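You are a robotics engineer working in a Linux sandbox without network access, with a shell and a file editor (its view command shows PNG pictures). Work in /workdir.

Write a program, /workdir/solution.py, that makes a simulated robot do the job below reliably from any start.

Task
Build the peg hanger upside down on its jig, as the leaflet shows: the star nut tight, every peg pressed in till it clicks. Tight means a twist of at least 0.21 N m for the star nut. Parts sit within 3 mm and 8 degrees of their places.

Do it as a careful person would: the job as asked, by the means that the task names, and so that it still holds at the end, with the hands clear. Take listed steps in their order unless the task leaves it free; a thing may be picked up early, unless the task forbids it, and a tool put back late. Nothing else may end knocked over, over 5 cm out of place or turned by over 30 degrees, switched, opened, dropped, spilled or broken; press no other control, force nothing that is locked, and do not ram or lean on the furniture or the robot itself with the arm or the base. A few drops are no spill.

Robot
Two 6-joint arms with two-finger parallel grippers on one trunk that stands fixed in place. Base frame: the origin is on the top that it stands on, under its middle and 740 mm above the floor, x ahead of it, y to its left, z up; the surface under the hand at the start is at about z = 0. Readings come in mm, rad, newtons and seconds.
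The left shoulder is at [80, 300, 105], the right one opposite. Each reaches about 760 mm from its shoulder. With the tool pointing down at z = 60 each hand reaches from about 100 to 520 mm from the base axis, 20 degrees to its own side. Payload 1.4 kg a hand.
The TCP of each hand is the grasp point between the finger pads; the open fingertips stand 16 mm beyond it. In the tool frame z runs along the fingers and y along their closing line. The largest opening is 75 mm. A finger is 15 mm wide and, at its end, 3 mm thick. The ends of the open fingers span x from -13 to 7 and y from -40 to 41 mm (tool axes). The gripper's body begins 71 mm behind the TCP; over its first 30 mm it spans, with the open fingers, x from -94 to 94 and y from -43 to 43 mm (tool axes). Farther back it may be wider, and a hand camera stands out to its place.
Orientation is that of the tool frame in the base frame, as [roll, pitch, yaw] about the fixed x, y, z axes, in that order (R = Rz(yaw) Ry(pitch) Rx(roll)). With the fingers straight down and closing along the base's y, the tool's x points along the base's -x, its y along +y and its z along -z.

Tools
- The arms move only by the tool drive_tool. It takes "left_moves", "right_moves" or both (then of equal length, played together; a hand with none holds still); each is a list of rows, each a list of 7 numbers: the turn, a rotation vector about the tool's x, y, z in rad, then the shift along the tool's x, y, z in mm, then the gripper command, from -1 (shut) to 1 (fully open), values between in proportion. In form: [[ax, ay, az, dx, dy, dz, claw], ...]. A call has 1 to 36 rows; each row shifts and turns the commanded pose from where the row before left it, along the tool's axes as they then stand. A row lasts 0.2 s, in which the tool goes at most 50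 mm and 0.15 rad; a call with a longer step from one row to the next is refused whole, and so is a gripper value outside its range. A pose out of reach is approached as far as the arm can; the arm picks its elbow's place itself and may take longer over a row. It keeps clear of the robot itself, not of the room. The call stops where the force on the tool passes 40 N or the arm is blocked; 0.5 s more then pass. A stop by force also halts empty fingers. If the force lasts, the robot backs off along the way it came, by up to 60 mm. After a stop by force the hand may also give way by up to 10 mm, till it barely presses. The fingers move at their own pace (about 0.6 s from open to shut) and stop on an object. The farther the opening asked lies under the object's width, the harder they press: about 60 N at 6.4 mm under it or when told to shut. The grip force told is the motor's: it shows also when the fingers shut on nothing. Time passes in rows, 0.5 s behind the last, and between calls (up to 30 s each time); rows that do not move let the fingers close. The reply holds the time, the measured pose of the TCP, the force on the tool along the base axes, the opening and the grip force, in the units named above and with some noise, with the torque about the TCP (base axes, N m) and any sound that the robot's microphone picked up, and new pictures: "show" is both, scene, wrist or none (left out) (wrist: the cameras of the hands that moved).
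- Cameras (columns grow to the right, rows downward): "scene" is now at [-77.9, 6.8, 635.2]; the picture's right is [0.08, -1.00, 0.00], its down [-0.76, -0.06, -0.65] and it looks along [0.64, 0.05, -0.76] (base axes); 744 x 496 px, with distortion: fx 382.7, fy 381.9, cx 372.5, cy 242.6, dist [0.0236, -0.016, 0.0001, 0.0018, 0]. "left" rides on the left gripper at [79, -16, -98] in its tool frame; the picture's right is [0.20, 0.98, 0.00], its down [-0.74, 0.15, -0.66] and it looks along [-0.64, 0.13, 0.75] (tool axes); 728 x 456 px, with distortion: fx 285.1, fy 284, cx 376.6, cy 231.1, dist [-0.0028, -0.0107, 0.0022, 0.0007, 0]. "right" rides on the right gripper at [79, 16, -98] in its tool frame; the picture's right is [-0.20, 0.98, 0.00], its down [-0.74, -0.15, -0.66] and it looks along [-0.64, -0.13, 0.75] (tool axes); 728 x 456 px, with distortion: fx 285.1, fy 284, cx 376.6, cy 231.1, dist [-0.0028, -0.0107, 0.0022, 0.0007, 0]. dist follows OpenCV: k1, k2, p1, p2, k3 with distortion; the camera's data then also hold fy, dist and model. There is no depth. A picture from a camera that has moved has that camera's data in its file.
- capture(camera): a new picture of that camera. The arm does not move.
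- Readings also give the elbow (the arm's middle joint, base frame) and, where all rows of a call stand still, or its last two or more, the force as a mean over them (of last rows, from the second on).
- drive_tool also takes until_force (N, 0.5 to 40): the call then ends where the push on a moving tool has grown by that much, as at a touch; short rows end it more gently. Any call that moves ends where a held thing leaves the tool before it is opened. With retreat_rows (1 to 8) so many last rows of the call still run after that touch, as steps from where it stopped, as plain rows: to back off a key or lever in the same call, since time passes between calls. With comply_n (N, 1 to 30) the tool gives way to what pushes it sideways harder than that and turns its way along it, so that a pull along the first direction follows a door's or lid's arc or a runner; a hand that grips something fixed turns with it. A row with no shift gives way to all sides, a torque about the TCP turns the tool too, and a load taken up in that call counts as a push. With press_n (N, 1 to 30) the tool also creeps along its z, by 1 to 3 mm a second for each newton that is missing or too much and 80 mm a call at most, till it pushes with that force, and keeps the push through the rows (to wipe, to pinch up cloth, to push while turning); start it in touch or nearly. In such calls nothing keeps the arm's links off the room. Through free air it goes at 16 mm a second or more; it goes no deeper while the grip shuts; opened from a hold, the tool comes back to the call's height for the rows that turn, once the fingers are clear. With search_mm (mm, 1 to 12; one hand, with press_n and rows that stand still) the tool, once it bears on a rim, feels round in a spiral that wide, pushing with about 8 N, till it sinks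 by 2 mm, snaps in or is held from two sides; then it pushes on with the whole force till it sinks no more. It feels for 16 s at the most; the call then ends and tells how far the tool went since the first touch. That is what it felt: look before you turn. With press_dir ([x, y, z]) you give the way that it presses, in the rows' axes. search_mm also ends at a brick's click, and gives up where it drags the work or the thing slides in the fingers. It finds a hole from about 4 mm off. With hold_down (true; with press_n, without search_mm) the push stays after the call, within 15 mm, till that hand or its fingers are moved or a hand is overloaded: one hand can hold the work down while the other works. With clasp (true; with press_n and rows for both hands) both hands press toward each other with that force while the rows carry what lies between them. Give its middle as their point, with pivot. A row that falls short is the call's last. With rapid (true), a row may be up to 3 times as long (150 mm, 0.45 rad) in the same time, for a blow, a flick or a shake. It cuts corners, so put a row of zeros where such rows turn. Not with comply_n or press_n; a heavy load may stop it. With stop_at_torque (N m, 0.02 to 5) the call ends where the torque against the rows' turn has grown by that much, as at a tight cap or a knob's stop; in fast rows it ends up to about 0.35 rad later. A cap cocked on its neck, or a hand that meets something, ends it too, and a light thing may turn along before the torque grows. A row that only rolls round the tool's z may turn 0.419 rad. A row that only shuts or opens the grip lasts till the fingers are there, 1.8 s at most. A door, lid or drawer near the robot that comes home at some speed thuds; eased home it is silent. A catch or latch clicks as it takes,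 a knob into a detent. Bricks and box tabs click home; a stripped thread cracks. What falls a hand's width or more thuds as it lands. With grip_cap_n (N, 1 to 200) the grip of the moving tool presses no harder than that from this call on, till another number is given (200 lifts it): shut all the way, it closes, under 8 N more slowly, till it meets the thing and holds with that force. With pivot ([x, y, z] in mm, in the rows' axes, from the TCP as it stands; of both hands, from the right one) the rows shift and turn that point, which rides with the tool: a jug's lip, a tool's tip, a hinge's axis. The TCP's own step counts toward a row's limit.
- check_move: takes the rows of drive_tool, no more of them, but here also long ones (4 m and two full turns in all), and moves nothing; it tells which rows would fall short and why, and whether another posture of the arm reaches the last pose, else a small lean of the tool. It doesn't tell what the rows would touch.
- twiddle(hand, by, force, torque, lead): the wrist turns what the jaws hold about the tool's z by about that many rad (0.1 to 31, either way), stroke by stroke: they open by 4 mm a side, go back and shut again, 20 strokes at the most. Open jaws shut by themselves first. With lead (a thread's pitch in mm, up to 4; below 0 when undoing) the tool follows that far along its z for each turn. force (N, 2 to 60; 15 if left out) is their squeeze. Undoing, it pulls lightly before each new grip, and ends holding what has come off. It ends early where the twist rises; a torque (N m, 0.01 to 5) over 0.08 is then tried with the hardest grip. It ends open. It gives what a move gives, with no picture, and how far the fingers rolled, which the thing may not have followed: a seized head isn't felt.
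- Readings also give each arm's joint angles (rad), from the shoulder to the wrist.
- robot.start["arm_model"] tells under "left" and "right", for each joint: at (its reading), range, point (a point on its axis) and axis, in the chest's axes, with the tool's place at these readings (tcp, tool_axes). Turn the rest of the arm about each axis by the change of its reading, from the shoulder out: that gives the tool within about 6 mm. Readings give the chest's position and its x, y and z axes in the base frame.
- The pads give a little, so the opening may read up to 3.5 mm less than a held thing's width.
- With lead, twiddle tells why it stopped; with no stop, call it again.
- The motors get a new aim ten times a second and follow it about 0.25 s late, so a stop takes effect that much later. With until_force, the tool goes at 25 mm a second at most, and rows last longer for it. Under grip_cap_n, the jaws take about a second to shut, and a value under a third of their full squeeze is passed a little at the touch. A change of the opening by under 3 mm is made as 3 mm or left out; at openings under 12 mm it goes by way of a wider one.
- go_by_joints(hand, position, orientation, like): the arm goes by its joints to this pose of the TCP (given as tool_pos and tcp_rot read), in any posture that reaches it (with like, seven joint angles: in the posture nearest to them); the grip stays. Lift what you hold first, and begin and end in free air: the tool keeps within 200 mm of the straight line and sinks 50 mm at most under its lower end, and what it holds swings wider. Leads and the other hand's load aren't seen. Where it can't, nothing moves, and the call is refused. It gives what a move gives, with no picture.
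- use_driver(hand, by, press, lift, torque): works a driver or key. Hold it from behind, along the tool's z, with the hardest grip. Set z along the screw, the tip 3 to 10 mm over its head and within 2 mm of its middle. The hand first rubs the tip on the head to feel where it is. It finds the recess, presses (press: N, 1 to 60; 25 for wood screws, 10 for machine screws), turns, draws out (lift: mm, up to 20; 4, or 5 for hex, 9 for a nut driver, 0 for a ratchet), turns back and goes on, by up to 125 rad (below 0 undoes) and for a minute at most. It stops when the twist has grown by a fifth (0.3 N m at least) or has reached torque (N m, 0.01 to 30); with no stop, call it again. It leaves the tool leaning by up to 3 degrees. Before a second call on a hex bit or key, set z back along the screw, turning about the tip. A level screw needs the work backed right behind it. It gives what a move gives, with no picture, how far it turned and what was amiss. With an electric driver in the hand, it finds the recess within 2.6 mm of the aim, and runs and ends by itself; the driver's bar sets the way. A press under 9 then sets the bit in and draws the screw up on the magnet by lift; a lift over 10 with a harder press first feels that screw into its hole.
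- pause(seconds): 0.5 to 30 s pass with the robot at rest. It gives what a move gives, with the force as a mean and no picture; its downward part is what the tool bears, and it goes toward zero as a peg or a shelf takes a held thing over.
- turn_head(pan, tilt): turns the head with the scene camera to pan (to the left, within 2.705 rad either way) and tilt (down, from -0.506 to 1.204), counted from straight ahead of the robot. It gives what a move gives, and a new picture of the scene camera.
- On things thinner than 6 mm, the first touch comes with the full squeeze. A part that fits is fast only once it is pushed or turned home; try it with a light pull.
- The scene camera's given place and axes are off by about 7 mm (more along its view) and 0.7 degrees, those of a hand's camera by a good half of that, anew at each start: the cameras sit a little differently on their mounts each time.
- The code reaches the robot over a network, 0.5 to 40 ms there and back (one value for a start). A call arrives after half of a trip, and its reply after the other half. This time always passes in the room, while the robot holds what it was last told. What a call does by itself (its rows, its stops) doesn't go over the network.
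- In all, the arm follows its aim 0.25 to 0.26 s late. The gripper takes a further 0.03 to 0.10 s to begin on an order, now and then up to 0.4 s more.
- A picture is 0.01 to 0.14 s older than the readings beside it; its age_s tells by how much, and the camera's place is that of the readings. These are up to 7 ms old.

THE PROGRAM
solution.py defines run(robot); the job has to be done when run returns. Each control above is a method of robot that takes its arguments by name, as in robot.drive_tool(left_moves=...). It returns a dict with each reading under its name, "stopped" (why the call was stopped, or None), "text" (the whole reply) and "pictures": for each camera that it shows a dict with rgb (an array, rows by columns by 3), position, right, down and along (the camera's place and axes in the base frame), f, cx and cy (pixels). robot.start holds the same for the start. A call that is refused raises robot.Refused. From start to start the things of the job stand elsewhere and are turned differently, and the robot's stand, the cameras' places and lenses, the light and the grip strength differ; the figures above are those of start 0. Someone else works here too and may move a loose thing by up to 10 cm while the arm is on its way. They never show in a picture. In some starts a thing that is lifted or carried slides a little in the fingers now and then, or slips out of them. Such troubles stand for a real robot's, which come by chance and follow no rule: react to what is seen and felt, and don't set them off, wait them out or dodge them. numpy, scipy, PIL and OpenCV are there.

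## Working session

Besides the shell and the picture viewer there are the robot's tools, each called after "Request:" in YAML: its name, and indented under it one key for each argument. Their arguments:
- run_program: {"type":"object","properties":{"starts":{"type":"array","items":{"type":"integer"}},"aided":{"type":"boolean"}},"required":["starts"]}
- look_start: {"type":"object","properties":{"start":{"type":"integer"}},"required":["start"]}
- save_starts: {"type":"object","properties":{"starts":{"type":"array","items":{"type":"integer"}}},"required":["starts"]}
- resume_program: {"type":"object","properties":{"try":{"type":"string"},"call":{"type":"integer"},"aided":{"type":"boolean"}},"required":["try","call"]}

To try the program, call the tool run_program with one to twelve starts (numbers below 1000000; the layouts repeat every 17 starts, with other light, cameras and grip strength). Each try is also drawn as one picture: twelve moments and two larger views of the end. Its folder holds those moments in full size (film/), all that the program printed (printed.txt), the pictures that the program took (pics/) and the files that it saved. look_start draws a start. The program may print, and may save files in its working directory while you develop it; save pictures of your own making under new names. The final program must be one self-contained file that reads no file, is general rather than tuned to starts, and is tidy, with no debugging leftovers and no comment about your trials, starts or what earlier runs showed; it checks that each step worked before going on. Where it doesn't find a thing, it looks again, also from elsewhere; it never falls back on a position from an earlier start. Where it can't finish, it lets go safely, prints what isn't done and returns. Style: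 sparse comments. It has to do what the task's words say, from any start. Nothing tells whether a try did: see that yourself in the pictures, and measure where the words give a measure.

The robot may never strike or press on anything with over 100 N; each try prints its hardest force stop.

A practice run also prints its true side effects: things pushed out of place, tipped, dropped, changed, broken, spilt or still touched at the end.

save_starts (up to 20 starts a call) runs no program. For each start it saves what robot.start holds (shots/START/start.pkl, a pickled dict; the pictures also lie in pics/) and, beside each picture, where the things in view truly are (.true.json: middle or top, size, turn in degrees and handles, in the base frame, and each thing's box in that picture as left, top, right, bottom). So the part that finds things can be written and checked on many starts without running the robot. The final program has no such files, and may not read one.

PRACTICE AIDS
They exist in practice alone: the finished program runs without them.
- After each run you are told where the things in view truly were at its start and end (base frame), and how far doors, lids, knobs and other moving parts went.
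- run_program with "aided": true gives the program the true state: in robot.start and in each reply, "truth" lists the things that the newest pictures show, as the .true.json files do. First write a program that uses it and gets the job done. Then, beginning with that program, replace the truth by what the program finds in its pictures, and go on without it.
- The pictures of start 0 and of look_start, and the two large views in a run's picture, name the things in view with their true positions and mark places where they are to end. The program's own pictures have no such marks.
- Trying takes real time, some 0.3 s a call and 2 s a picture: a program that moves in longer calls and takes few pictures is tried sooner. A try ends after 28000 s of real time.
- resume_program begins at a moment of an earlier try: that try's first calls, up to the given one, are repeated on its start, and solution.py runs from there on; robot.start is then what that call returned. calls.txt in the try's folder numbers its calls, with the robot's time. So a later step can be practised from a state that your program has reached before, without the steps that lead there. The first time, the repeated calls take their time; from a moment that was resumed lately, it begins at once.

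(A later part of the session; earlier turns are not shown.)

```bash
cd /workdir && cat src/d_arm.py
```

```text
# ---------------------------------------------------------------- keeping clear

FINGER_BALLS = np.array([(x, y, z, r) for z, xs, y, r in (
    (12.5, (-8, -2.5, 3), 1.5, 3), (5, (-12, -5, 2), 2, 3.5), (-3, (-18, -9, 1), 3, 4), (-13, (-27, -18, -9, 0), 4, 5),
    (-25, (-36, -19, -2), 7, 7), (-38, (-46, -25, -4), 10, 9), (-55, (-62, -35, -7), 13, 12),
    (-70, (-80, -44, -10), 12, 15)) for x in xs], float)
PALM_BALLS = np.array([(x, y, -90, 22) for x in (-68, -20) for y in (-28, 0, 28)]
                      + [(-44, 0, -120, 36), (-44, 0, -160, 36), (-85, 0, -105, 25)], float)
CAMERA_BALL = np.array([87., -17.5, -108])


def moved_balls(T, balls):
    return np.c_[apply(T, balls[:, :3]), balls[:, 3]]


def hand_balls(hand, gap):
    """Balls that cover the gripper and its camera, in the tool's axes; the fingers come first."""
    finger = FINGER_BALLS + [0, gap / 2, 0, 0]
    camera, root = CAMERA_BALL * [1, SIDE[hand], 1], np.array([-44., 0, -135])
    stalk = [(*(camera + k * (root - camera)), 8) for k in (.18, .3, .42, .54, .66)]
    return np.vstack([finger, finger * [1, -1, 1, 1], PALM_BALLS, [(*camera, 19)], stalk])


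def arm_balls(hand, q, on_tool):
    points, axes, T = chain(hand, q)
    links = [(*(points[4] + 75 * axes[4] + k * (points[3] - points[4])), 48) for k in (-.3, .3)]
    links += [(*(points[i] + k * (points[i - 1] - points[i])), 44) for i, count in ((4, 2), (3, 5))
              for k in np.arange(count) / count]
    return np.vstack([moved_balls(T, on_tool), links])


def upper_arm_balls(hand, q):
    points = chain(hand, q)[0]
    return np.array([(*(points[1] + k * (points[2] - points[1])), 52) for k in np.linspace(-.25, 1, 8)])


def fold_gap(hand, q):
    """How far the hand's camera is from its own upper arm."""
    points, _, T = chain(hand, q)
    link, camera = points[2] - points[1], apply(T, CAMERA_BALL * [1, SIDE[hand], 1]) - points[1]
    return norm(camera - link * np.clip(camera @ link / UPPER ** 2, 0, 1)) - 71


class Obstacles:
    """Tells how far balls are from each of a list of things, and (last) from the table and the robot."""

    def __init__(self, things, balls=()):
        groups = [[(thing.T @ T, size) for T, size in thing.shape.blocks] for thing in things]
        groups.append([(pose((0, 0, -500)), (5000, 5000, 500, 0)), (pose((-30, 0, 350)), (70, 70, 350, 70))]
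                      + [(pose(base + 70 * UP), (58, 58, 70, 58)) for base in BASE.values()]
                      + [(pose(ball[:3]), (ball[3],) * 4) for ball in balls])
        self.starts = np.cumsum([0] + [len(group) for group in groups[:-1]])
        self.frames = np.array([inv(T)[:3] for group in groups for T, _ in group])
        self.sizes = np.array([size for group in groups for _, size in group], float)

    def gaps(self, balls):
        X = np.abs(self.frames[:, :, :3] @ balls[:, :3].T + self.frames[:, :, 3:])
        half_x, half_y, half_z, corner = self.sizes.T[:, :, None]
        dx, dy, dz = X[:, 0] - half_x + corner, X[:, 1] - half_y + corner, X[:, 2] - half_z
        level = np.hypot(np.maximum(dx, 0), np.maximum(dy, 0)) + np.minimum(np.maximum(dx, dy), 0) - corner
        gap = np.hypot(np.maximum(level, 0), np.maximum(dz, 0)) + np.minimum(np.maximum(level, dz), 0)
        return np.minimum.reduceat((gap - balls[:, 3]).min(1), self.starts)


# ---------------------------------------------------------------- calibration

class Calibration:
    """A Kalman filter for what lies between readings and truth. For each arm: the joints' offsets, their sag,
    their play (which changes as the arm moves) and the camera's seat; and a level shift of all that is on the table."""
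    PLAY = np.array([2, 2.5, 2.5, 3, 3, 3]) * 1e-3
    SPREAD = np.r_[np.array([.8, .9, .9, 3, 2, 2]) * DEG, 0, 1.5e-5, 2e-5, 4e-5, 4e-5, 4e-5, PLAY, 4, 4, 7, [.5 * DEG] * 3]
    FIRST = {'left': 0, 'right': 24}

    def __init__(self):
        self.x = np.zeros(51)
        self.P = np.diag(np.r_[self.SPREAD, self.SPREAD, 9, 9, 1.2 * DEG] ** 2)
        self.last = {}

    def slopes(self, hand, q):
        levers = jacobian(hand, q, apply(forward(hand, q), [-35, 0, -100]))[2] + [0, 250, 220, 40, 0, 0]
        return np.hstack([np.eye(6), np.diag(levers), np.eye(6)])

    def joint_errors(self, hand, q):
        k = self.FIRST[hand]
        return self.slopes(hand, q) @ self.x[k:k + 18]

    def seat(self, hand):
        k = self.FIRST[hand]
        return self.x[k + 18:k + 24]

    def moved_to(self, hand, q):
        keep = np.exp(-norm(q - self.last.get(hand, q)) / 0.6 - 0.03)
        self.last[hand] = q
        play = self.FIRST[hand] + np.arange(12, 18)
        self.x[play] *= keep
        self.P[play] *= keep
        self.P[:, play] *= keep
        self.P[play, play] += (1 - keep ** 2) * self.PLAY ** 2

    def seat_slopes(self, hand):
        J = np.zeros((6, 51))
        J[:, self.FIRST[hand] + 18:self.FIRST[hand] + 24] = np.eye(6)
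        return J

    def camera_slopes(self, hand, q, camera, centre):
        """How the state moves the camera, in its own axes, against the things on the table."""
        J, own = self.seat_slopes(hand), np.kron(np.eye(2), camera[:3, :3].T)
        k = self.FIRST[hand]
        J[:, k:k + 18] = own @ jacobian(hand, q, camera[:3, 3]) @ self.slopes(hand, q)
        J[:, 48:] = -own @ np.array([np.eye(6)[0], np.eye(6)[1], np.r_[np.cross(UP, camera[:3, 3] - centre), UP]]).T
        return J

    def spread(self, J):
        return J @ self.P @ J.T + np.diag([.15] * 3 + [.03 * DEG] * 3) ** 2

    def learn(self, J, change, cov):
        """Takes in a fit that began with the spread of J, moved the camera by change and left it cov.
        Returns the level shift (x, y, yaw) that is due for the things on the table."""
        before = self.spread(J)
        gain = self.P @ J.T @ np.linalg.inv(before)
        self.x += gain @ change
        self.P -= gain @ (before - cov) @ gain.T
        shift, self.x[48:] = self.x[48:].copy(), 0
        return shift


# ---------------------------------------------------------------- moving an arm

class Trouble(Exception):
    """A step did not go as planned."""


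def read_pose(reply, hand):
    return pose(reply[hand + '_tool_pos'], Rotation.from_euler('xyz', reply[hand + '_tcp_rot']).as_matrix())


def fell_short(reply):
    return bool(reply['stopped']) or 'out of reach' in reply['text']


class Arm:
    """Moves one arm. Joint angles and poses are the true ones, as far as the calibration knows them."""
    WIDEST, MOST_LEAD = 75., np.array([4, 4, 5, .03, .03, .03])

    def __init__(self, link, calibration, hand):
        self.link, self.calibration, self.hand = link, calibration, hand
        self.aim = self.wanted = self.reading
        self.claw = 2 * min(self.gap / self.WIDEST, 1) - 1
        self.camera_seat = inv(read_pose(link.reply, hand)) @ View(link.reply['pictures'][hand]).T
        self.held = self.hold = None
        self.cut_short = False

    @property
    def reading(self):
        return inverse(self.hand, read_pose(self.link.reply, self.hand))

    @property
    def q(self):
        return self.reading + self.calibration.joint_errors(self.hand, self.reading)

    @property
    def T(self):
        return self.pose_at(self.reading)

    def pose_at(self, reading):
        return forward(self.hand, reading + self.calibration.joint_errors(self.hand, reading))

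    @property
    def gap(self):
        return self.link.reply[self.hand + '_finger_gap']

    @property
    def mount(self):
        return nudged(self.camera_seat, self.calibration.seat(self.hand))

    def as_read(self, q):
        return q - self.calibration.joint_errors(self.hand, q - self.calibration.joint_errors(self.hand, q))

    def room(self, q):
        """About how far these joint angles are from a limit, or from folding the arm into itself."""
        k = Calibration.FIRST[self.hand]
        room = joint_room(q - self.calibration.x[k:k + 6])
        return room if room < 0 else min(room, (fold_gap(self.hand, q) - 5) / 300)

    def on_tool(self, gap=None):
        balls = hand_balls(self.hand, self.gap if gap is None else gap)
        return balls if self.held is None else np.vstack([balls, moved_balls(self.hold, self.held.shape.balls)])

    def balls(self):
        return np.vstack([arm_balls(self.hand, self.q, self.on_tool()), upper_arm_balls(self.hand, self.q)])

    def fingers(self):
        return [Body(FINGERS[side], inv(self.mount) @ pose((0, side * self.gap / 2, 0)), held=True) for side in FINGERS]

    def play(self, aims, **options):
        """Commands the joint readings in aims, one a row."""
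        reply = self.link.reply
        for first in range(0, len(aims), 36):
            chunk = aims[first:first + 36]
            poses = [forward(self.hand, q) for q in (self.aim, *chunk)]
            rows = [[*np.roll(offset(A, B), 3).tolist(), self.claw] for A, B in zip(poses, poses[1:])]
            reply = self.link.call('drive_tool', **{self.hand + '_moves': rows}, **options)
            short = re.search(r'out of reach\D*(\d+)', reply['text'])
            self.aim = self.wanted = self.reading if reply['stopped'] else chunk[int(short[1]) - 1 if short else -1]
            if fell_short(reply):
                self.cut_short = True
                break
        if self.held and ('left the tool' in reply['text'] or self.gap < 5):
            part, self.held = self.held, None
            part.T, part.state, part.fell = self.T @ self.hold, 'lost', True
            raise Trouble(f'the {name_of(part.kind)} slipped out of the {self.hand} hand')
        return reply

    def rows_to(self, path, step):
        """Rows of at most step mm along a path of joint readings."""
        aims, last = [], self.aim
        for q in path:
            between = [forward(self.hand, last + k * (q - last)) for k in np.linspace(0, 1, 7)]
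            moves = np.array([offset(A, B) for A, B in zip(between, between[1:])])
            count = int(6 * max(norm(moves[:, :3]).max() / step, norm(moves[:, 3:]).max() / min(.13, step / 120))) + 1
            aims += [last + (q - last) * (k + 1) / count for k in range(count)]
            last = q
        return aims

    def follow(self, path, step=35., **options):
        if any(q is None or joint_room(self.as_read(q)) < 0.003 for q in path):
            raise Trouble(f'out of the {self.hand} arm\'s reach')
        reply = self.play(self.rows_to(map(self.as_read, path), step), **options)
        if fell_short(reply):
            raise Trouble(f'the {self.hand} arm was stopped on its way')
        return reply

    def straight(self, goal):
        start = self.T
        count = int(norm(goal[:3, 3] - start[:3, 3]) / 12) + 1
        return [inverse(self.hand, pose(start[:3, 3] + (goal - start)[:3, 3] * k, blend(start, goal, k)[:3, :3]))
                for k in np.arange(1, count + 1) / count]

    def slide(self, goal, step=12., **options):
        return self.follow(self.straight(goal), step, **options)

    def track(self, goal, gain=.6, upward=1.):
        """A small step to a goal. The command leads by more, the more the steps before fell short."""
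        wanted, aimed, now = (forward(self.hand, q) for q in (self.wanted, self.aim, self.reading))
        lead = apart(wanted, aimed) + gain * apart(now, wanted) * [1, 1, upward, 1, 1, 1]
        lead = np.clip(lead, -self.MOST_LEAD, self.MOST_LEAD)
        reply = self.follow([inverse(self.hand, pose(goal[:3, 3] + lead[:3], rotmat(lead[3:]) @ goal[:3, :3]))], 8)
        self.wanted = self.as_read(inverse(self.hand, goal))
        return reply

    def settle(self, goal, tolerance, point=(0, 0, 0), tries=6):
        """Steps till the point (tool axes) lies within tolerance of its goal; half of a miss in height counts."""
        for _ in range(tries):
            if norm((apply(self.T, point) - apply(goal, point)) * [1, 1, .5]) < tolerance:
                return True
            self.track(goal, .8)
        return False

    def open(self, gap):
        self.claw = float(np.clip(2 * gap / self.WIDEST - 1, -1, 1))
        return self.play([self.aim])

    def shut(self, force=200):
        self.claw = -1.
        return self.play([self.aim] * 2, grip_cap_n=force)

    def sync(self):
        """After a stop the robot's command is not known exactly; this sets it to where the hand is."""
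        reading, reply = self.reading, self.link.reply
        self.link.call('go_by_joints', hand=self.hand, position=reply[self.hand + '_tool_pos'], orientation=reply[self.hand + '_tcp_rot'])
        self.aim, self.wanted, self.cut_short = reading, reading, False

    def lifted(self, q, z, inward=0.):
        """Joint angles with the TCP raised to z, leaning out and drawn in as far as that takes."""
        T = forward(self.hand, q)
        out = unit((T[:3, 3] - BASE[self.hand]) * [1, 1, 0])
        for pitch in np.arange(0, 70, 2) * DEG:
            point = T[:3, 3] + UP * max(z - T[2, 3], 0) - out * inward
            higher = inverse(self.hand, pose(point, rotmat(np.cross(out, UP) * pitch) @ T[:3, :3]))
            if self.room(higher) > min(0.05, self.room(q) - 1e-6):
                return higher
        return None


class Link:
    """The robot, and its newest readings."""

    def __init__(self, robot):
        self.robot, self.reply = robot, robot.start

    def call(self, tool, **arguments):
        try:
            reply = getattr(self.robot, tool)(**arguments)
        except self.robot.Refused as refusal:
            raise Trouble(f'{tool} was refused: {refusal}') from refusal
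        if 'left_tool_pos' in reply:
            self.reply = reply
        return reply
```

```bash
cd /workdir && cat src/c_vision.py
```

```text
# ---------------------------------------------------------------- pictures

def ramp(x, zero, one):
    return np.clip((x - zero) / (one - zero), 0, 1)


def colour_match(rgb, colour):
    """How well each colour (last axis, 0 to 255) fits a material, from 0 to 1."""
    hsv = cv2.cvtColor(np.asarray(rgb, np.float32).reshape(1, -1, 3), cv2.COLOR_RGB2HSV).reshape(rgb.shape)
    h, s, v = hsv[..., 0], hsv[..., 1], hsv[..., 2]

    def hue(middle, half, soft):
        return ramp(np.abs(wrap(h - middle, 360)), half + soft, half)
    if colour == 'teal':
        return hue(178, 12, 8) * ramp(s, .3, .5) * ramp(v, 12, 25)
    if colour == 'white':
        return ramp(s, .42, .28) * ramp(v, 45, 80)
    if colour == 'red':
        return hue(0, 12, 7) * ramp(s, .5, .62) * ramp(v, 25, 45)
    if colour == 'yellow':
        return hue(50, 8, 5) * ramp(s, .62, .75) * ramp(v, 30, 55)
    if colour == 'green':
        return hue(125, 28, 15) * ramp(s, .25, .4) * ramp(v, 15, 30)
    if colour == 'wood':
        return hue(27, 13, 10) * ramp(s, .2, .35)
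    return ramp(v, 130, 70) * ramp(s * v, 45, 25)


class View:
    """One picture, its lens, and the pose of its camera."""

    def __init__(self, picture):
        self.rgb = picture['rgb'].astype(np.float32)
        self.K = np.array([[picture['f'], 0, picture['cx']], [0, picture.get('fy', picture['f']), picture['cy']], [0, 0, 1]])
        self.dist = np.array(picture.get('dist', np.zeros(5)), float)
        axes = np.array([picture['right'], picture['down'], picture['along']]).T
        self.expect(pose(picture['position'], Rotation.from_matrix(axes).as_matrix()))
        self.size = np.array(self.rgb.shape[1::-1])
        self.hidden = np.zeros(self.rgb.shape[:2], bool)
        self.maps = {}

    def expect(self, T, spread=None):
        self.T, self.expected, self.spread = T, T, spread

    def colour(self, name):
        if name not in self.maps:
            self.maps[name] = colour_match(cv2.GaussianBlur(self.rgb, (0, 0), 0.7), name).astype(np.float32)
        return self.maps[name]

    def pixels(self, X):
        """Pixels of points given in the camera's axes."""
        z = np.maximum(X[..., 2], 1.)
        x, y = X[..., 0] / z, X[..., 1] / z
        k1, k2, p1, p2, k3 = self.dist
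        r2 = np.minimum(x * x + y * y, 3.)
        g = 1 + r2 * (k1 + r2 * (k2 + r2 * k3))
        u = x * g + 2 * p1 * x * y + p2 * (r2 + 2 * x * x)
        v = y * g + p1 * (r2 + 2 * y * y) + 2 * p2 * x * y
        return np.stack([u * self.K[0, 0] + self.K[0, 2], v * self.K[1, 1] + self.K[1, 2]], -1)

    def project(self, X):
        return self.pixels(apply(inv(self.T), X))

    def rays(self, uv):
        xy = cv2.undistortPoints(np.asarray(uv, float).reshape(-1, 1, 2), self.K, self.dist).reshape(-1, 2)
        return unit(np.c_[xy, np.ones(len(xy))] @ self.T[:3, :3].T)

    def on_level(self, uv, z):
        d = self.rays(uv)
        return self.T[:3, 3] + d * ((z - self.T[2, 3]) / np.minimum(d[:, 2], -1e-3))[:, None]

    def shows(self, uv, border=3):
        ok = np.all((uv > border) & (uv < self.size - 1 - border), -1)
        ij = np.clip(uv, 0, self.size - 1).round().astype(int)
        return ok & ~self.hidden[ij[..., 1], ij[..., 0]]

    def outline(self, hulls, grow=0):
        """The pixels that convex solids cover; their corners are given in the camera's axes."""
        mask = np.zeros(self.hidden.shape, np.uint8)
        for X in hulls:
            if X[:, 2].min() > 5:
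                cv2.fillConvexPoly(mask, cv2.convexHull(np.round(self.pixels(X) * 8).astype(np.int32)), 1, shift=3)
        return cv2.dilate(mask, cv2.getStructuringElement(cv2.MORPH_ELLIPSE, (2 * grow + 1,) * 2)) > 0

    def covered_by(self, bodies, grow=0):
        return self.outline([apply(b.in_camera(self), X) for b in bodies for X in b.shape.hulls], grow)

    def hide_balls(self, balls):
        mask = self.hidden.astype(np.uint8)
        for X, r in zip(apply(inv(self.T), balls[:, :3]), balls[:, 3]):
            if X[2] > r + 10 and norm(X[:2]) < 1.7 * X[2]:
                size = r * self.K[0, 0] * norm(X) / X[2] ** 2
                cv2.circle(mask, tuple(int(c) for c in self.pixels(X)), int(size) + 2, 1, -1)
        self.hidden = mask > 0


def sample(image, uv):
    uv = uv.astype(np.float32)
    return cv2.remap(image, uv[..., 0], uv[..., 1], cv2.INTER_LINEAR, borderMode=cv2.BORDER_REPLICATE)


# ---------------------------------------------------------------- fitting shapes to edges

def solids_seen(view, bodies):
    """The bodies' convex solids in the camera's axes: planes, centres and radii."""
    parts = []
    for body in bodies:
        C, (planes, centres, radii) = body.in_camera(view), body.shape.solids
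        parts.append((planes @ inv(C), apply(C, centres), radii))
    return [np.concatenate(column) for column in zip(*parts)]


def unhidden(solids, X):
    planes, centres, radii = solids
    free, length = np.ones(len(X), bool), norm(X)
    d = X / length[:, None]
    along = d @ centres.T
    near = (np.sum(centres ** 2, 1) - along ** 2 < radii ** 2) & (along - radii < length[:, None]) & (along + radii > 0)
    i, j = np.nonzero(near)
    if len(i):
        rate = np.einsum('nkc,nc->nk', planes[j, :, :3], d[i])
        t = -planes[j, :, 3] / np.where(np.abs(rate) < 1e-9, 1e-9, rate)
        enter = np.max(np.where(rate < -1e-9, t, 0), 1)
        leave = np.minimum(np.min(np.where(rate >= -1e-9, t, 1e9), 1), length[i])
        free[i[enter < leave]] = False
    return free


class Body:
    """A shape at a pose: in the room, or, if it is held, in the axes of that hand's camera.
    slack holds how far the pose may be off, along and about its own axes."""

    def __init__(self, shape, T, slack=None, held=False):
        self.shape, self.T, self.expected, self.held = shape, T, T, held
        self.slack = None if slack is None else np.array(slack, float)
        self.weight, self.support, self.seen, self.cov = shape.weight, 0., 0., None

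    def found(self, least=15):
        return self.seen >= least and self.support > 0.5

    def in_camera(self, view):
        return self.T if self.held else inv(view.T) @ self.T


def visible_edges(view, body, solids):
    """Indices of the body's edge points that the picture should show, about 3 px apart."""
    e, C = body.shape, body.in_camera(view)
    eye = inv(C)[:3, 3]
    sight = unit(eye - e.points)
    f1, f2 = np.sum(sight * e.normal1, 1), np.sum(sight * e.normal2, 1)
    outline = (f1 > 0) != (f2 > 0)
    narrow = (np.minimum(f1, f2) > 0) & (np.minimum(f1, f2) < 0.1)
    keep = np.where(e.smooth, outline, np.maximum(f1, f2) > 0.03) & ~(narrow & ~e.smooth & (e.inner == 0))
    across = norm(np.cross(sight, e.tangents))
    keep &= (across > 0.3) & (e.rank < across * e.spacing * view.K[0, 0] / norm(eye - e.points) / 3)
    idx = np.nonzero(keep)[0]
    X = apply(C, e.points[idx])
    shown = (X[:, 2] > 15) & view.shows(view.pixels(X))
    idx = idx[shown][unhidden(solids, X[shown])]
    return idx, outline[idx], (e.normal1 + e.normal2)[idx]


def edge_candidates(view, body, solids, reach):
    """For each visible edge point: its pixel, the direction across the edge, and the likely edges on that line."""
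    idx, outline, out = visible_edges(view, body, solids)
    if len(idx) < 3:
        return None
    e, C = body.shape, body.in_camera(view)
    X = apply(C, e.points[idx])
    uv = view.pixels(X)
    along = unit(view.pixels(X + 0.1 * e.tangents[idx] @ C[:3, :3].T) - uv)
    n = along[:, ::-1] * [1, -1]
    rim = e.inner[idx] > 0
    out = np.where(rim[:, None], e.normal2[idx], out)
    n *= np.where(np.sum((view.pixels(X + 0.1 * out @ C[:3, :3].T) - uv) * n, 1) < 0, -1, 1)[:, None]
    steps = np.arange(-reach - 3, reach + 4.)
    line = uv[:, None] + steps[:, None] * n[:, None]
    rgb = sum(sample(view.rgb, line + k * along[:, None]) for k in (-1, 0, 1)) / 3
    slope = (rgb[:, 2:] - rgb[:, :-2]) / 2
    grad = norm(slope)
    mid, low, high = grad[:, 2:-2], grad[:, 1:-3], grad[:, 3:-1]
    where = steps[3:-3] + np.clip(0.5 * (high - low) / np.maximum(2 * mid - low - high, 1e-6), -.5, .5)
    contrast = mid / (norm(rgb[:, 3:-3]) + 40)
    like = (mid >= low) * (mid > high) * contrast ** 2 / (contrast ** 2 + 0.025 ** 2)
    match = sample(view.colour(e.colour), line)
    inside, outside = np.maximum(match[:, :-6], match[:, 1:-5]), match[:, 6:]
    darker = slope[:, 2:-2].sum(-1) < 0
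    like *= np.where(rim[:, None], (0.1 + 0.9 * inside) * darker,
                     np.where(outline[:, None], (0.03 + 0.97 * inside) * (1 - 0.6 * outside),
                              (0.1 + 0.9 * inside) * (0.3 + 0.7 * outside) * 0.6))
    like *= view.shows(line[:, 3:-3], 1)
    best = np.argsort(-like, 1)[:, :4]
    return dict(idx=idx, points=e.points[idx], uv=uv, n=n, weight=body.weight[idx],
                where=np.take_along_axis(where, best, 1), like=np.take_along_axis(like, best, 1))


def edge_pull(view, body, c, sigma):
    """Residuals across the edges, their weights, and their slopes for the body's and the camera's pose."""
    C = body.in_camera(view)
    X = apply(C, c['points'])
    miss = c['where'] - np.sum((view.pixels(X) - c['uv']) * c['n'], 1)[:, None]
    w = c['like'] * np.exp(-0.5 * (miss / sigma) ** 2)
    total = w.sum(1)
    residual = (w * miss).sum(1) / np.maximum(total, 1e-9)
    g = c['n'] * view.K[0, 0] / X[:, 2:]
    g = np.c_[g, -np.sum(g * X[:, :2], 1) / X[:, 2]]
    own = g @ C[:3, :3]
    return residual, total / (total + 0.08), np.c_[own, np.cross(c['points'], own)], -np.c_[g, np.cross(X, g)]


def fit(view, bodies, reaches=(10, 5, 3), blockers=(), steady=False):
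    """Moves the camera and the bodies, as far as their slack lets them, till the shapes lie on the picture's edges."""
    loose = [b for b in bodies if b.slack is not None]
    start = [view.T if steady else view.expected] + [b.expected for b in loose]
    priors = [np.eye(6) * 1e12 if steady else np.linalg.inv(view.spread)]
    priors += [np.diag(b.slack ** -2.) if b.slack.ndim == 1 else np.linalg.inv(b.slack) for b in loose]
    size = 6 * len(start)
    for reach in reaches:
        solids = solids_seen(view, [*bodies, *blockers])
        found = [(b, edge_candidates(view, b, solids, reach)) for b in bodies]
        for sigma in np.geomspace(reach * 0.6, max(reach * 0.2, 0.6), 5):
            H, rhs = np.zeros((size, size)), np.zeros(size)
            for b, c in found:
                if c is None:
                    b.support = b.seen = 0.
                    continue
                residual, w, own, camera = edge_pull(view, b, c, sigma)
                b.seen, b.support = c['weight'].sum(), np.average(w, weights=c['weight'])
                J = np.zeros((len(w), size))
                if not b.held:
                    J[:, :6] = camera
                if b.slack is not None:
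                    k = 6 + 6 * loose.index(b)
                    J[:, k:k + 6] = own
                w = w * c['weight'] / (0.5 + sigma) ** 2
                H += J.T @ (J * w[:, None])
                rhs += J.T @ (w * residual)
            for k, thing in enumerate([view] + loose):
                s = slice(6 * k, 6 * k + 6)
                H[s, s] += priors[k]
                rhs[s] -= priors[k] @ offset(start[k], thing.T)
            cov = np.linalg.inv(H)
            step = cov @ rhs
            for k, thing in list(enumerate([view] + loose))[steady:]:
                thing.T = nudged(thing.T, step[6 * k:6 * k + 6])
                thing.cov = cov[6 * k:6 * k + 6, 6 * k:6 * k + 6]
    return sum(b.support * b.seen for b in bodies)


# ---------------------------------------------------------------- searching a picture

def pattern_scores(view, image, inside, outside, places, yaws):
    """How much more of the image's colour lies at the inside points than at the outside ones, by place and yaw."""
    image = np.where(view.hidden, 0.3, image).astype(np.float32)
    points, to_camera = np.vstack([inside, outside]), inv(view.T)
    origins = apply(to_camera, places).astype(np.float32)[:, None]
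    scores = np.zeros((len(places), len(yaws)))
    for k, yaw in enumerate(yaws):
        uv = view.pixels(origins + (points @ (to_camera[:3, :3] @ rz(yaw)).T).astype(np.float32)).astype(np.float32)
        value = cv2.remap(image, uv[..., 0], uv[..., 1], cv2.INTER_LINEAR, borderValue=0.3)
        scores[:, k] = value[:, :len(inside)].mean(1) - value[:, len(inside):].sum(1) / max(len(outside), 1)
    return scores


def grid_round(near, within, pitch, z):
    steps = np.arange(-within, within + 1., pitch)
    return at_level(np.stack(np.meshgrid(steps, steps), -1).reshape(-1, 2) + near[:2], z)


def coloured_places(view, image, z, pitch, near, within):
    """Grid points at height z whose pixels have the colour."""
    X = grid_round(near, within, pitch, z)
    C = apply(inv(view.T), X)
    uv = view.pixels(C)
    keep = (C[:, 2] > 30) & (norm(C[:, :2]) < 1.7 * C[:, 2]) & view.shows(uv)
    X, ij = X[keep], uv[keep].round().astype(int)
    X = X[image[ij[:, 1], ij[:, 0]] > 0.4]
    return X[::1 + len(X) // 12000]


def best_places(scores, places, yaws, spacing, count, least):
    top, found = scores.max(1), []
    while len(found) < count and len(top) and top.max() > least:
        i = top.argmax()
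        found.append((upright(*places[i], yaws[scores[i].argmax()]), top[i]))
        top[norm(places - places[i]) < spacing] = -1
    return found


def search(view, shape, rest, near, within, count, yaws, known=None):
    """Likely poses of a shape that lies as in the pose rest, but anywhere and at any of the yaws."""
    corners = apply(rest, shape.corners)
    low, high = corners.min(0), corners.max(0)
    middle = (low + high) / 2
    hull = corners[ConvexHull(corners[:, :2]).vertices, :2] - middle[:2]
    ends = np.roll(hull, -1, 0)
    run = np.r_[0, np.cumsum(norm(ends - hull))]
    at = np.linspace(0, run[-1], 24, endpoint=False)
    rim = np.stack([np.interp(at, run, np.r_[hull[:, k], hull[0, k]]) for k in (0, 1)], 1)
    away = unit(np.roll(rim, -1, 0) - np.roll(rim, 1, 0))[:, ::-1] * [1, -1]
    narrow = (high - low)[:2].min()
    level = low[2] + min(high[2] - low[2], 22) * .55
    inside = at_level(np.vstack([rim - away * min(.3 * narrow, 6), rim[::3] / 2]), 0)
    outside = at_level(rim + away * (4 + (high[2] - low[2]) * .5 if high[2] - low[2] < 35 else 14), 0)
    image = view.colour(shape.colour) * (1 if known is None else ~known)
    places = coloured_places(view, image, level, 3., near, within)
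    if not len(places):
        return []
    scores = pattern_scores(view, image, inside, outside, places, yaws)
    origin = pose(-np.r_[middle[:2], level]) @ rest
    return [T @ origin for T, _ in best_places(scores, places, yaws, max(narrow * .7, 12), count, .3)]
```

```bash
cd /workdir && cat src/e_plan.py src/f_eyes.py
```

```text
# ---------------------------------------------------------------- planning

class Thing:
    """Something on the table. Its state is fixed, loose, lost, held or placed."""

    def __init__(self, kind, T, state='loose'):
        self.kind, self.shape, self.T, self.state = kind, SHAPES[kind], T, state
        self.checked = self.fell = False
        self.base = self.home = None

    @property
    def middle(self):
        return apply(self.T, self.shape.middle)


class Grasp:
    """Where the TCP lies in a part's axes, how wide the part is there, and how little that is liked."""

    def __init__(self, point, heading, lean, width, cost=0., spare=17.):
        R = pointing(heading, lean)
        self.T, self.width, self.lean = pose(point - R @ [-1, 0, 6], R), width, lean
        self.opening, self.cost = width + spare, cost


def lowest_grip(lean):
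    """The lowest that the middle of the pads may be over a surface."""
    return 1.5 + 10 * np.cos(lean) + max(8 * np.sin(lean), -12 * np.sin(lean))


def grasps_of(kind):
    leans = np.arange(0, 51, 5) * DEG
    if kind == 'bar':
        return [Grasp((x, 0, lowest_grip(lean)), heading, lean, 16, cost + abs(lean - .1) * 3 + heading * .2)
                for x, cost in ((36, 0), (48, .3), (80, 1.5)) for heading in (0, np.pi) for lean in (-.35, -.17, *leans)]
    if kind in ('disc', 'nut'):
        floor, width = (4.6, 26) if kind == 'disc' else (0, 33)
        return [Grasp((0, 0, floor + lowest_grip(lean)), heading, lean, width, abs(lean - .2) * 3)
                for heading in np.arange(12) * 30 * DEG for lean in leans]
    height = PEG_HEIGHT[kind]
    deep = [((0, 0, z * height), lean, cost, 17) for lean in leans for z, cost in ((.4, 0), (.56, .5))]
    shallow = [((-4, 0, z * height), lean * DEG, 3, 12) for lean, z in ((0, .66), (35, .45), (45, .45), (50, .45))]
    return [Grasp(rz(heading) @ point, heading, lean, width, cost + more + abs(lean - .3) * 3, spare)
            for heading, width, more in zip(np.arange(4) * np.pi / 2, (16, PEG_WIDTH[kind]) * 2, (.5, 0) * 2)
            for point, lean, cost, spare in deep + shallow]


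def odd_grasps_of(kind):
    """Grasps that are only good for moving a part to a better place or posture."""
    if kind == 'bar':
        return [Grasp((x, 0, lowest_grip(lean)), heading, lean, 16, 2, 13)
                for x in (0, 15, 100) for heading in (0, np.pi) for lean in np.arange(-30, 51, 15) * DEG]
    if kind == 'nut':
        return [Grasp((0, 0, 11), k * np.pi / 6, lean * DEG, 33) for k in range(12) for lean in (70, 90, 110, 135, 160)]
    return [Grasp(rz(k * np.pi / 2) @ (-4, 0, .45 * PEG_HEIGHT[kind]), k * np.pi / 2, lean * DEG, PEG_WIDTH[kind] if k % 2 else 16, 0, 14)
            for k in range(4) for lean in (65, 80, 100, 115, 130) if kind in PEG_HEIGHT]


def touches_of(kind):
    """Poses of the shut fingers with their tips just over the top of a part."""
    points = dict(bar=[(x, 0, BAR_TOP) for x in (15, 40, 90, 105)], disc=at_level(ring(31, 12), 4.6), nut=[(0, 0, NUT_TOP)])
    return [Grasp(point + UP * 2 - pointing(heading, lean) @ (3, 0, 8.5), heading, lean, 0, lean, 0) for point in points.get(kind, ())
            for heading in np.arange(12) * np.pi / 6 for lean in np.array([5, 20, 35, 45, 50]) * DEG]


COUNT = dict(bar=4, disc=1, nut=1, yellow=4, red=4, green=1)
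GRASPS = {kind: grasps_of(kind) for kind in COUNT}
ENTRY = dict(bar=PIN_HEIGHT, disc=STUD_Z - PLATE_Z - BAR_TOP, nut=STUD_Z - PLATE_Z - BAR_TOP - DISC_TOP,
             **{colour: STEM for colour in PEG_HEIGHT})
HOPELESS = 1000.


def clear_above(kind):
    """How far a hand rises to be clear of a part that it has let go."""
    return 22 + PEG_HEIGHT.get(kind, 20) * .7


def approach(arm, goal, grasp, kind, rise, obstacles):
    """The cost of coming down onto a TCP pose, the last rise mm without turning, and the gaps on that way."""
    path = [inverse(arm.hand, shifted(goal, UP * z)) for z in (0, rise / 2, rise)]
    room = min(map(arm.room, path))
    if room < 0.06 or kind in PEG_HEIGHT and rise > STEM + 5 and arm.room(path[0] + 34 * press_lead(arm.hand, path[0])) < .03:
        return None
    over = arm.lifted(path[-1], goal[2, 3] + max(rise, clear_above(kind)))
    if over is None:
        return None
    both = np.vstack([hand_balls(arm.hand, grasp.opening), hand_balls(arm.hand, grasp.width)[:2 * len(FINGER_BALLS)]])
    # The fingertips are meant to come close to what the part lies on.
    both[:, 3] += np.where(both[:, 2] > 10, -3, np.where(both[:, 2] < -80, 4, 0))
    gaps = np.min([obstacles.gaps(arm_balls(arm.hand, q, both)) for q in (*path, (path[-1] + over) / 2, over)], 0)
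    reach = norm(goal[:2, 3] - BASE[arm.hand][:2])
    return 0.1 / room + (reach / 450) ** 2 + 2 * max(abs(path[0][5]) - 1.2, 0) + abs(path[0][4]), gaps


def crowding(gap):
    return HOPELESS if gap < 1.5 else 8 / gap


class Options:
    """The ways in which each of some (arm, grasp) pairs can get at each of some places of a kind of part.
    A place is a list of poses that are as good as each other."""

    def __init__(self, keys, kind, places, rise, others):
        stand_ins = [Thing(kind, choices[0]) for choices in places]
        obstacles, self.ways = Obstacles(others + stand_ins), [[] for _ in places]
        for (arm, grasp), (i, choices) in itertools.product(keys, enumerate(places)):
            for T in choices:
                way = approach(arm, T @ grasp.T, grasp, kind, rise, obstacles)
                if way:
                    cost, gaps = way
                    fixed = min(gaps[-1], *gaps[:len(others)])
                    if crowding(fixed) < HOPELESS:
                        self.ways[i].append(((arm, grasp), T, cost, fixed, gaps[len(others):-1]))

    def costs(self, i=0, present=()):
        """The cost and pose for each (arm, grasp) at place i, when the places in present are taken by parts."""
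        found = {}
        for key, T, cost, fixed, gaps in self.ways[i]:
            cost += crowding(min([fixed] + [gaps[k] for k in present if k != i]))
            if cost < found.get(key, (HOPELESS,))[0]:
                found[key] = cost, T
        return found


def cheapest(ways):
    """The cost, (arm, grasp) and pose of the best of some ways."""
    return min([(cost + key[1].cost, key, T) for key, (cost, T) in ways.items()], key=lambda way: way[0], default=(HOPELESS, None, None))


def pick_rise(kind):
    return STEM + 4 if kind in PEG_HEIGHT else 6


def plan_step(arms, parts, seats, others):
    """The first move of the cheapest order that brings the parts to the seats: (part, seat's number, arm, grasp).
    Arm and grasp are None if no single grasp will do."""
    kind = parts[0].kind
    keys = list(itertools.product(arms, GRASPS[kind]))
    picks = Options(keys, kind, [[part.T] for part in parts], pick_rise(kind), others)
    places = Options(keys, kind, seats, ENTRY[kind] + 9, others)

    @functools.cache
    def best(loose, free):
        if not loose:
            return 0, None
        moves, taken = [], set(range(len(seats))) - free
        for (i, pick), (j, place) in itertools.product([(i, picks.costs(i, loose)) for i in loose],
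                                                       [(j, places.costs(j, taken)) for j in free]):
            direct = [(pick[key][0] + place[key][0] + key[1].cost, key) for key in pick if key in place]
            detour = 40 + sum(min([cost for cost, _ in side.values()], default=200) for side in (pick, place))
            cost, key = min(direct + [(detour + len(loose) / 100, (None, None))], key=lambda move: move[0])
            moves.append((cost + best(loose - {i}, free - {j})[0], (parts[i], j, *key)))
        return min(moves, key=lambda move: move[0])
    return best(frozenset(range(len(parts))), frozenset(range(len(seats))))


def path_margin(arm, path, obstacles, on_tool):
    """The least gap along a path of joint angles, less what is wanted there: more, the farther from its ends."""
    samples = [a + (b - a) * k for a, b in zip(path, path[1:])
               for k in np.linspace(0, 1, int(np.abs(b - a).max() / 0.035) + 2)]
    balls = [arm_balls(arm.hand, q, on_tool) for q in samples]
    gaps = np.array([min(obstacles.gaps(b).min(), 3 * fold_gap(arm.hand, q) - 25) for b, q in zip(balls, samples)])
    run = np.r_[0, np.cumsum([norm(b[0, :3] - a[0, :3]) for a, b in zip(balls, balls[1:])])]
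    wanted = np.minimum(24, np.minimum(gaps[0] + .15 * run, gaps[-1] + .15 * (run[-1] - run)) - 2)
    return np.min(gaps - wanted), gaps[len(gaps) // 8:-len(gaps) // 8].min(initial=99)


def route(arm, goal, obstacles):
    """A path of joint angles to the goal, over the things on the table."""
    start, on_tool, tried = arm.q, arm.on_tool(), []
    top = max(forward(arm.hand, q)[2, 3] for q in (start, goal))
    for inward, z in [(0, 0)] + list(itertools.product((0, 70, 150), top + np.array([0, 30, 60, 100, 150, 210]))):
        path = [start, arm.lifted(start, z, inward), arm.lifted(goal, z, inward), goal]
        if any(q is None for q in path):
            continue
        margin, least = path_margin(arm, path, obstacles, on_tool)
        if margin >= 0:
            return path[1:], 38.
        tried.append((margin, least, path[1:]))
    _, least, path = max(tried, key=lambda entry: entry[0], default=(0, 0, None))
    if least < 3:
        raise Trouble(f'no free way for the {arm.hand} arm')
    return path, 12.


def viewpoint(arm, target, obstacles, distance, swing=0., gap=25.):
    """Joint angles from which the hand's camera sees the target from about that far, as steeply as it can."""
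    radial = np.arctan2(*(target - BASE[arm.hand])[1::-1])
    sight = np.array([-np.sin(19 * DEG), .1 * SIDE[arm.hand], np.cos(19 * DEG)])
    options = itertools.product(np.arange(0, 61, 4), (0, 20, -20, 40, -40, 65, -65), (0, 25, 50, 90, 140, 200))
    for lean, turn, extra in sorted(options, key=lambda o: o[0] + .6 * abs(o[1]) + .35 * o[2]):
        R = pointing(radial + swing + turn * DEG, lean * DEG)
        q = inverse(arm.hand, pose(target - R @ (arm.camera_seat[:3, 3] + sight * (distance + extra)), R))
        if arm.room(q) > 0.06 and obstacles.gaps(arm_balls(arm.hand, q, arm.on_tool())).min() > gap:
            return lean + .35 * extra + norm(target - BASE[arm.hand]) / 30, q
    return HOPELESS, None


# ---------------------------------------------------------------- keeping track of the table

def slack_of(T, shift, height, tilt, turn):
    """The covariance, in its own axes, of a pose that may be off by so much sideways, upward, in tilt and in yaw."""
    R = np.kron(np.eye(2), T[:3, :3].T)
    return R @ np.diag([shift, shift, height, tilt, tilt, turn]) ** 2 @ R.T


def body_of(thing):
    if thing.state == 'fixed':
        return Body(thing.shape, thing.T)
    if thing.state == 'placed':
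        slack = dict(hub=(.7, .05, .001, .02), bar=(.7, .2, .002, .02), disc=(.7, .3, .005, .01), nut=(.7, .5, .01, .15))
        return Body(thing.shape, thing.T, slack_of(thing.T, *slack.get(thing.kind, (.6, .5, .02, .05))))
    slack = (6, 3, .1, .15) if thing.fell else (5, .3, .025, .2) if thing.kind in PEG_HEIGHT else (6, .15, .002, .15)
    return Body(thing.shape, thing.T, slack_of(thing.T, *slack))


def turned_round(thing):
    """The other poses that look much like the thing's from afar."""
    if thing.kind == 'bar' or 1 < tilt_of(thing.T) < 2:
        return [pose(thing.middle * [2, 2, 0], rz(np.pi)) @ thing.T]
    turns = dict(nut=(20, 40), disc=()).get(thing.kind, (90,))
    return [thing.T @ upright(0, 0, 0, turn * DEG) for turn in turns]


PEG_CORE = np.array([(0, 0, 5), (4, 4, 15), (-4, 4, 15), (4, -4, 15), (-4, -4, 15), (0, 0, 30), (0, 0, 43)])


class Bench:
    """The arms, the things on the table, and the looking that keeps both known."""

    def __init__(self, robot):
        self.link, self.calibration = Link(robot), Calibration()
        self.arms = [Arm(self.link, self.calibration, hand) for hand in HANDS]
        self.things, self.table, self.busy = [], None, None

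    def all(self, kind, state=None):
        return [t for t in self.things if t.kind == kind and state in (None, t.state)]

    def standing(self, *but):
        return [t for t in self.things if t.state not in ('held', 'lost') and t not in but]

    def other(self, arm):
        return self.arms[1 - self.arms.index(arm)]

    def obstacles(self, arm, *but):
        return Obstacles(self.standing(*but), self.other(arm).balls())

    @property
    def hub(self):
        return self.all('hub')[0].T

    @property
    def jig(self):
        return self.all('jig')[0].T

    def on_table(self, point):
        """Whether a point lies among the places where things have stood."""
        return np.max(self.table @ [point[0], point[1], 1]) < 10

    def go(self, arm, q):
        if q is None:
            raise Trouble('out of reach')
        if arm.cut_short:
            arm.sync()
        arm.follow(*route(arm, q, self.obstacles(arm)))

    def park(self, arm):
        heading = SIDE[arm.hand] * 25 * DEG
        q = inverse(arm.hand, pose(BASE[arm.hand] + rz(heading) @ [240, 0, 250], pointing(heading, 30 * DEG)))
        if np.abs(q - arm.q).max() > 0.15:
            self.go(arm, q)

    def take_turn(self, arm):
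        self.park(self.other(arm))

    # -------- the head's camera

    def scene_view(self, picture):
        view = View(picture)
        view.expect(view.T, np.diag([10, 10, 14, .015, .015, .015]) ** 2)
        for arm in self.arms:
            view.hide_balls(arm.balls())
        return view

    def scene_views(self):
        for pan, tilt in ((0, .87), (.5, .87), (-.5, .87), (0, 1.15), (1., .95), (-1., .95)):
            yield self.scene_view(self.link.call('turn_head', pan=pan, tilt=tilt)['pictures']['scene'])

    def hub_in(self, view, near, within, yaws):
        """The pose of the hub, as the view's camera is thought to stand, and the better pose of the camera."""
        given, best = view.T, (0, None, None)
        for T, yaw in itertools.product(search(view, SHAPES['disc'], pose(UP * (PLATE_Z - 8)), near, within, 3, [0.]), yaws):
            hub = upright(*T[:2, 3], 0, yaw)
            bodies = [Body(SHAPES[kind], hub) for kind in ('hub', 'jig')]
            up, middle = given[2, :3], apply(inv(given), hub[:3, 3])
            level = np.array([np.r_[6 * given[0, :3], 0, 0, 0], np.r_[6 * given[1, :3], 0, 0, 0], .12 * np.r_[np.cross(middle, up), up]])
            trial = copy.copy(view)
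            trial.expect(given, level.T @ level + view.spread)
            score = fit(trial, bodies, (8, 4, 3) if middle[2] > 450 else (20, 12, 6, 3))
            if score > best[0] and bodies[0].found(30) and bodies[1].support > .4:
                best = score, hub, trial.T
        return best[1:]

    def find_jig(self):
        for view in itertools.chain([self.scene_view(self.link.reply['pictures']['scene'])], self.scene_views()):
            hub, camera = self.hub_in(view, np.array([330, 0]), 420, np.arange(0, 90, 10) * DEG)
            if hub is not None:
                seen = view.T @ inv(camera) @ hub
                seen = upright(*apply(seen, UP * PLATE_Z)[:2], 0, yaw_of(seen))
                self.things = [Thing('hub', seen, 'fixed'), Thing('jig', seen, 'fixed')]
                view.T = seen @ inv(hub) @ camera
                return self.find_leaflet(view)
        raise Trouble('the hub and its jig are not to be seen')

    def find_leaflet(self, view):
        inside = [(0, y, z) for y in np.linspace(-195, 195, 7) for z in np.linspace(15, 282, 5)]
        outside = [(0, y, z) for y in np.linspace(-200, 200, 7) for z in (-20, 317)]
        outside += [(0, y, z) for y in (-230, 230) for z in np.linspace(10, 290, 6)]
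        grid = np.array(list(itertools.product(np.arange(-48, 401., 16), np.arange(-400, 401., 16), [0])))
        places, yaws = grid[norm(grid) > 140] + self.hub[:3, 3], np.arange(-85, 86, 5) * DEG
        scores = pattern_scores(view, view.colour('white'), apply(SHEET, inside), apply(SHEET, outside), places, yaws)
        for T, _ in best_places(scores, places, yaws, 50, 1, .25):
            body = Body(SHAPES['leaflet'], T, slack_of(T, 10, .3, .002, .05))
            fit(view, [body], blockers=[Body(SHAPES['jig'], self.hub)], steady=True)
            self.things = [t for t in self.things if t.kind != 'leaflet'] + [Thing('leaflet', body.T, 'fixed')]

    def align_scene(self, view):
        fit(view, [Body(t.shape, t.T) for t in self.things if t.state == 'placed' or t.kind in ('hub', 'jig')], (12, 6, 3))

    def spot(self, view, kind, count, near, within, rests=(np.eye(4),)):
        """Up to count parts of a kind that the view shows and that are not known yet."""
        shape, found, obstacles = SHAPES[kind], [], Obstacles(self.standing())
        known = [Body(t.shape, t.T) for t in self.standing()]
        taken = view.covered_by([b for b in known if b.shape.colour == shape.colour or b.shape is SHAPES['leaflet']], 1)
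        for rest in rests:
            yaws = np.arange(0, 360 if kind == 'bar' or abs(rest[2, 2]) < .9 else 1, 5) * DEG
            for T in search(view, shape, rest, near, within, count + 4, yaws, taken):
                guess = Thing(kind, T)
                under = np.r_[guess.middle[:2], apply(T, shape.corners)[:, 2].min() - 3, 0]
                for T in [T] + turned_round(guess) if obstacles.gaps(under[None]).min() < 4 else []:
                    body = Body(shape, T, slack_of(T, 6, .15, .002, .15))
                    fit(view, [body], (8, 4, 3), known, steady=True)
                    if body.found(10):
                        found.append(body)
        kept = []
        for body in sorted(found, key=lambda b: -b.support * b.seen ** .3):
            thing = Thing(kind, body.T)
            balls = moved_balls(body.T, shape.balls[shape.balls[:, 2] > 0] * [1, 1, 1, 0])
            if len(kept) < count and Obstacles([t for t in self.standing() + kept if t.kind != 'jig']).gaps(balls).min() > -1:
                kept.append(thing)
        return kept

    def find_stand(self, view):
        """The stand and its nine pegs, from the grid of the pegs' colours."""
        colours = np.max([view.colour(c) for c in PEG_HEIGHT], 0) * ~view.covered_by([body_of(t) for t in self.all('leaflet')], 3)
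        places = coloured_places(view, colours, STAND_TOP + 25, 3., self.hub[:3, 3], 520)
        nodes = STAND_PITCH * np.array(list(itertools.product((-1, 0, 1), (-1, 0, 1), [0])))
        inside = np.vstack([node + PEG_CORE - UP * 25 for node in nodes])
        yaws = np.arange(0, 90, 2) * DEG
        if not len(places):
            return
        scores = pattern_scores(view, colours, inside, np.zeros((0, 3)), places, yaws)
        for T, _ in best_places(scores, places, yaws, 20, 1, .7):
            stand = Thing('stand', shifted(T, -UP * T[2, 3]))
            poses = [stand.T @ pose(node + UP * STAND_TOP) for node in nodes]
            axes = view.project(np.array([apply(P, np.outer(np.linspace(12, 44, 9), UP)) for P in poses]))
            kinds = ['yellow'] * 4 + ['red'] * 4 + ['green']
            match = np.array([sample(view.colour(kind), axes).mean(1) for kind in kinds])
            if view.shows(axes).mean() > .7:
                self.things += [stand] + [Thing(kinds[i], poses[j]) for i, j in zip(*linear_sum_assignment(-match))]

    def follow_stand(self, view):
        """Finds the stand again by the pegs that are left in it."""
        stand = self.all('stand')[0]
        pegs = [t for t in self.things if t.kind in PEG_HEIGHT and t.state in ('loose', 'lost') and not t.fell]
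        free = ~view.covered_by([body_of(t) for t in self.things if t.kind == 'leaflet' or t.base], 3)
        places, turns = grid_round(stand.T[:3, 3], 141, 3, 0), np.arange(-48, 49, 3) * DEG
        yaws = yaw_of(stand.T) + turns
        scores = np.mean([pattern_scores(view, view.colour(peg.kind) * free, apply(inv(stand.T) @ peg.T, PEG_CORE), np.zeros((0, 3)),
                                         places, yaws) for peg in pegs], 0) - .1 * np.abs(turns)
        for T, _ in best_places(scores, places, yaws, 20, 1, .7):
            move = T @ inv(stand.T)
            for thing in pegs + [stand]:
                thing.T, thing.state, thing.checked = move @ thing.T, 'loose', False
            return True
        return False

    def survey(self):
        wanted = {kind: count for kind, count in COUNT.items() if kind not in PEG_HEIGHT}
        for number, view in enumerate(self.scene_views()):
            self.align_scene(view)
            if number == 0:
                self.find_leaflet(view)
            if not self.all('stand'):
                self.find_stand(view)
            for kind, count in wanted.items():
                if len(self.all(kind)) < count:
                    self.things += self.spot(view, kind, count - len(self.all(kind)), self.hub[:3, 3], 600)
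            if self.all('stand') and all(len(self.all(kind)) == count for kind, count in wanted.items()):
                break
        if not self.all('stand'):
            raise Trouble('the stand with the pegs is not to be seen')
        self.table = ConvexHull([t.middle[:2] for t in self.things] + [base[:2] for base in BASE.values()]).equations
        for kind, count in wanted.items():
            self.things += [Thing(kind, self.hub, 'lost') for _ in range(count - len(self.all(kind)))]

    # -------- the hands' cameras

    def learn(self, J, view):
        x, y, yaw = self.calibration.learn(J, offset(view.expected, view.T), view.cov)
        if self.things:
            middle = pose(self.jig[:3, 3])
            for thing in self.things:
                thing.T = middle @ upright(x, y, 0, yaw) @ inv(middle) @ thing.T

    def fit_fingers(self, arm, view):
        """Finds the camera's seat from the outline of the open fingers."""
        J, best = self.calibration.seat_slopes(arm.hand), (0, None)
        spread = self.calibration.spread(J)
        for guess in itertools.product(*[(0, -5, 5) if spread[0, 0] > 4 else (0,)] * 2, [0]):
            trial = copy.copy(view)
            trial.expect(arm.mount, spread)
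            trial.T = nudged(trial.T, np.r_[guess, 0, 0, 0])
            bodies = [Body(FINGERS[side], pose((0, side * arm.gap / 2, 0))) for side in FINGERS]
            score = fit(trial, bodies, (14, 8, 4, 3))
            if score > best[0] and min(b.support for b in bodies) > .65:
                best = score, trial
        if best[1]:
            best[1].cov = np.linalg.inv(np.linalg.inv(spread) * .8 + np.linalg.inv(best[1].cov) * .2)
            self.learn(J, best[1])

    def hand_view(self, arm, fingers=False):
        view = View(self.link.call('capture', camera=arm.hand)['pictures'][arm.hand])
        self.calibration.moved_to(arm.hand, arm.reading)
        if fingers:
            self.fit_fingers(arm, view)
        view.slopes = self.calibration.camera_slopes(arm.hand, arm.reading, arm.T @ arm.mount, self.jig[:3, 3])
        view.expect(arm.T @ arm.mount, self.calibration.spread(view.slopes))
        view.hidden = view.covered_by(arm.fingers(), 3)
        view.hidden[-45:] = True
        view.hide_balls(self.other(arm).balls())
        return view

    def calibrate(self, arm):
        """Looks at the hub from several sides."""
        self.take_turn(arm)
        arm.open(Arm.WIDEST)
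        good = 0
        for swing, distance in ((0, 230), (45, 185), (-45, 185), (20, 270), (-20, 200), (0, 300)):
            _, q = viewpoint(arm, apply(self.hub, UP * PLATE_Z), self.obstacles(arm), distance, swing * DEG, 35)
            if q is None:
                continue
            self.go(arm, q)
            view = self.hand_view(arm, fingers=True)
            if not good:
                hub, camera = self.hub_in(view, self.hub[:3, 3], 70, yaw_of(self.hub) + np.array([0, -.06, .06]))
                if hub is None:
                    continue
                view.T = self.hub @ inv(hub) @ camera
            bodies = [Body(t.shape, t.T) for t in self.things if t.kind in ('hub', 'jig')]
            fit(view, bodies, (16, 8, 4, 3) if good else (4, 3), self.blockers(view, 'hub', 'jig'))
            if bodies[0].found() and bodies[1].found():
                self.learn(view.slopes, view)
                good += 1
            if good == 3:
                break
        if not good:
            raise Trouble(f'the {arm.hand} hand does not see the hub')

    def in_view(self, view):
        near = []
        for thing in self.standing():
            X = apply(inv(view.T) @ thing.T, thing.shape.points[::25])
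            if thing.kind != 'leaflet' and np.any((X[:, 2] > 15) & (norm(X) < 420) & view.shows(view.pixels(X))):
                near.append(thing)
        return near

    def blockers(self, view, *but):
        return [Body(t.shape, t.T) for t in self.in_view(view) if t.kind not in but]

    def held_body(self, arm, hold, slack):
        """The held part as a body; the slack is given in the tool's axes."""
        R = np.kron(np.eye(2), hold[:3, :3].T)
        body = Body(arm.held.shape, inv(arm.mount) @ hold, R @ np.diag(slack) ** 2 @ R.T, held=True)
        x, _, z = apply(hold, body.shape.points).T
        body.weight = body.weight * np.where((z < 0) & (x < 12), .25, 1)  # in the fingers' shadow
        return body

    def look(self, arm, hold_slack=None):
        """Takes a picture with the hand and brings up to date what it shows. Returns the view and each thing's body."""
        view = self.hand_view(arm)
        bodies = {thing: body_of(thing) for thing in self.in_view(view)}
        if arm.held:
            bodies[arm.held] = self.held_body(arm, arm.hold, hold_slack or [1, .5, 1, .015, .03, .015])
        for thing, body in bodies.items():
            if thing.state == 'loose' and not thing.checked:
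                bodies[thing] = self.tell_apart(view, thing, [b for b in bodies.values() if b is not body])
        if not bodies:
            return view, bodies
        fit(view, list(bodies.values()), (9, 5, 3))
        good = [body for body in bodies.values() if body.found(4)]
        if not good:
            return view, bodies
        fit(view, good, (3,), [body for body in bodies.values() if body not in good])
        self.learn(view.slopes, view)
        follow = arm.T @ arm.mount @ inv(view.T)
        for thing, body in bodies.items():
            if body.found() and body.held:
                arm.hold = arm.mount @ body.T
            elif body.found(25) and body.slack is not None:
                thing.T = follow @ body.T
        for peg in self.things:
            if peg.base:
                peg.T = peg.base[0].T @ peg.base[1]
        return view, bodies

    def tell_apart(self, view, thing, blockers):
        """The body of a thing in whichever of its like poses fits the view best."""
        trials = []
        for T in [thing.T] + turned_round(thing):
            like = copy.copy(thing)
            like.T = T
            trials.append(body_of(like))
        for body in trials:
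            trial = copy.copy(view)
            fit(trial, [body], (14, 8, 4, 3), blockers)
            body.T = view.T @ inv(trial.T) @ body.T
        trials.sort(key=lambda body: -body.support)
        lead = trials[0].support - trials[-1].support
        thing.checked = trials[0].found(60) and (thing.kind in ('disc', 'nut', 'stand') or lead > 0.03)
        return trials[0]
```

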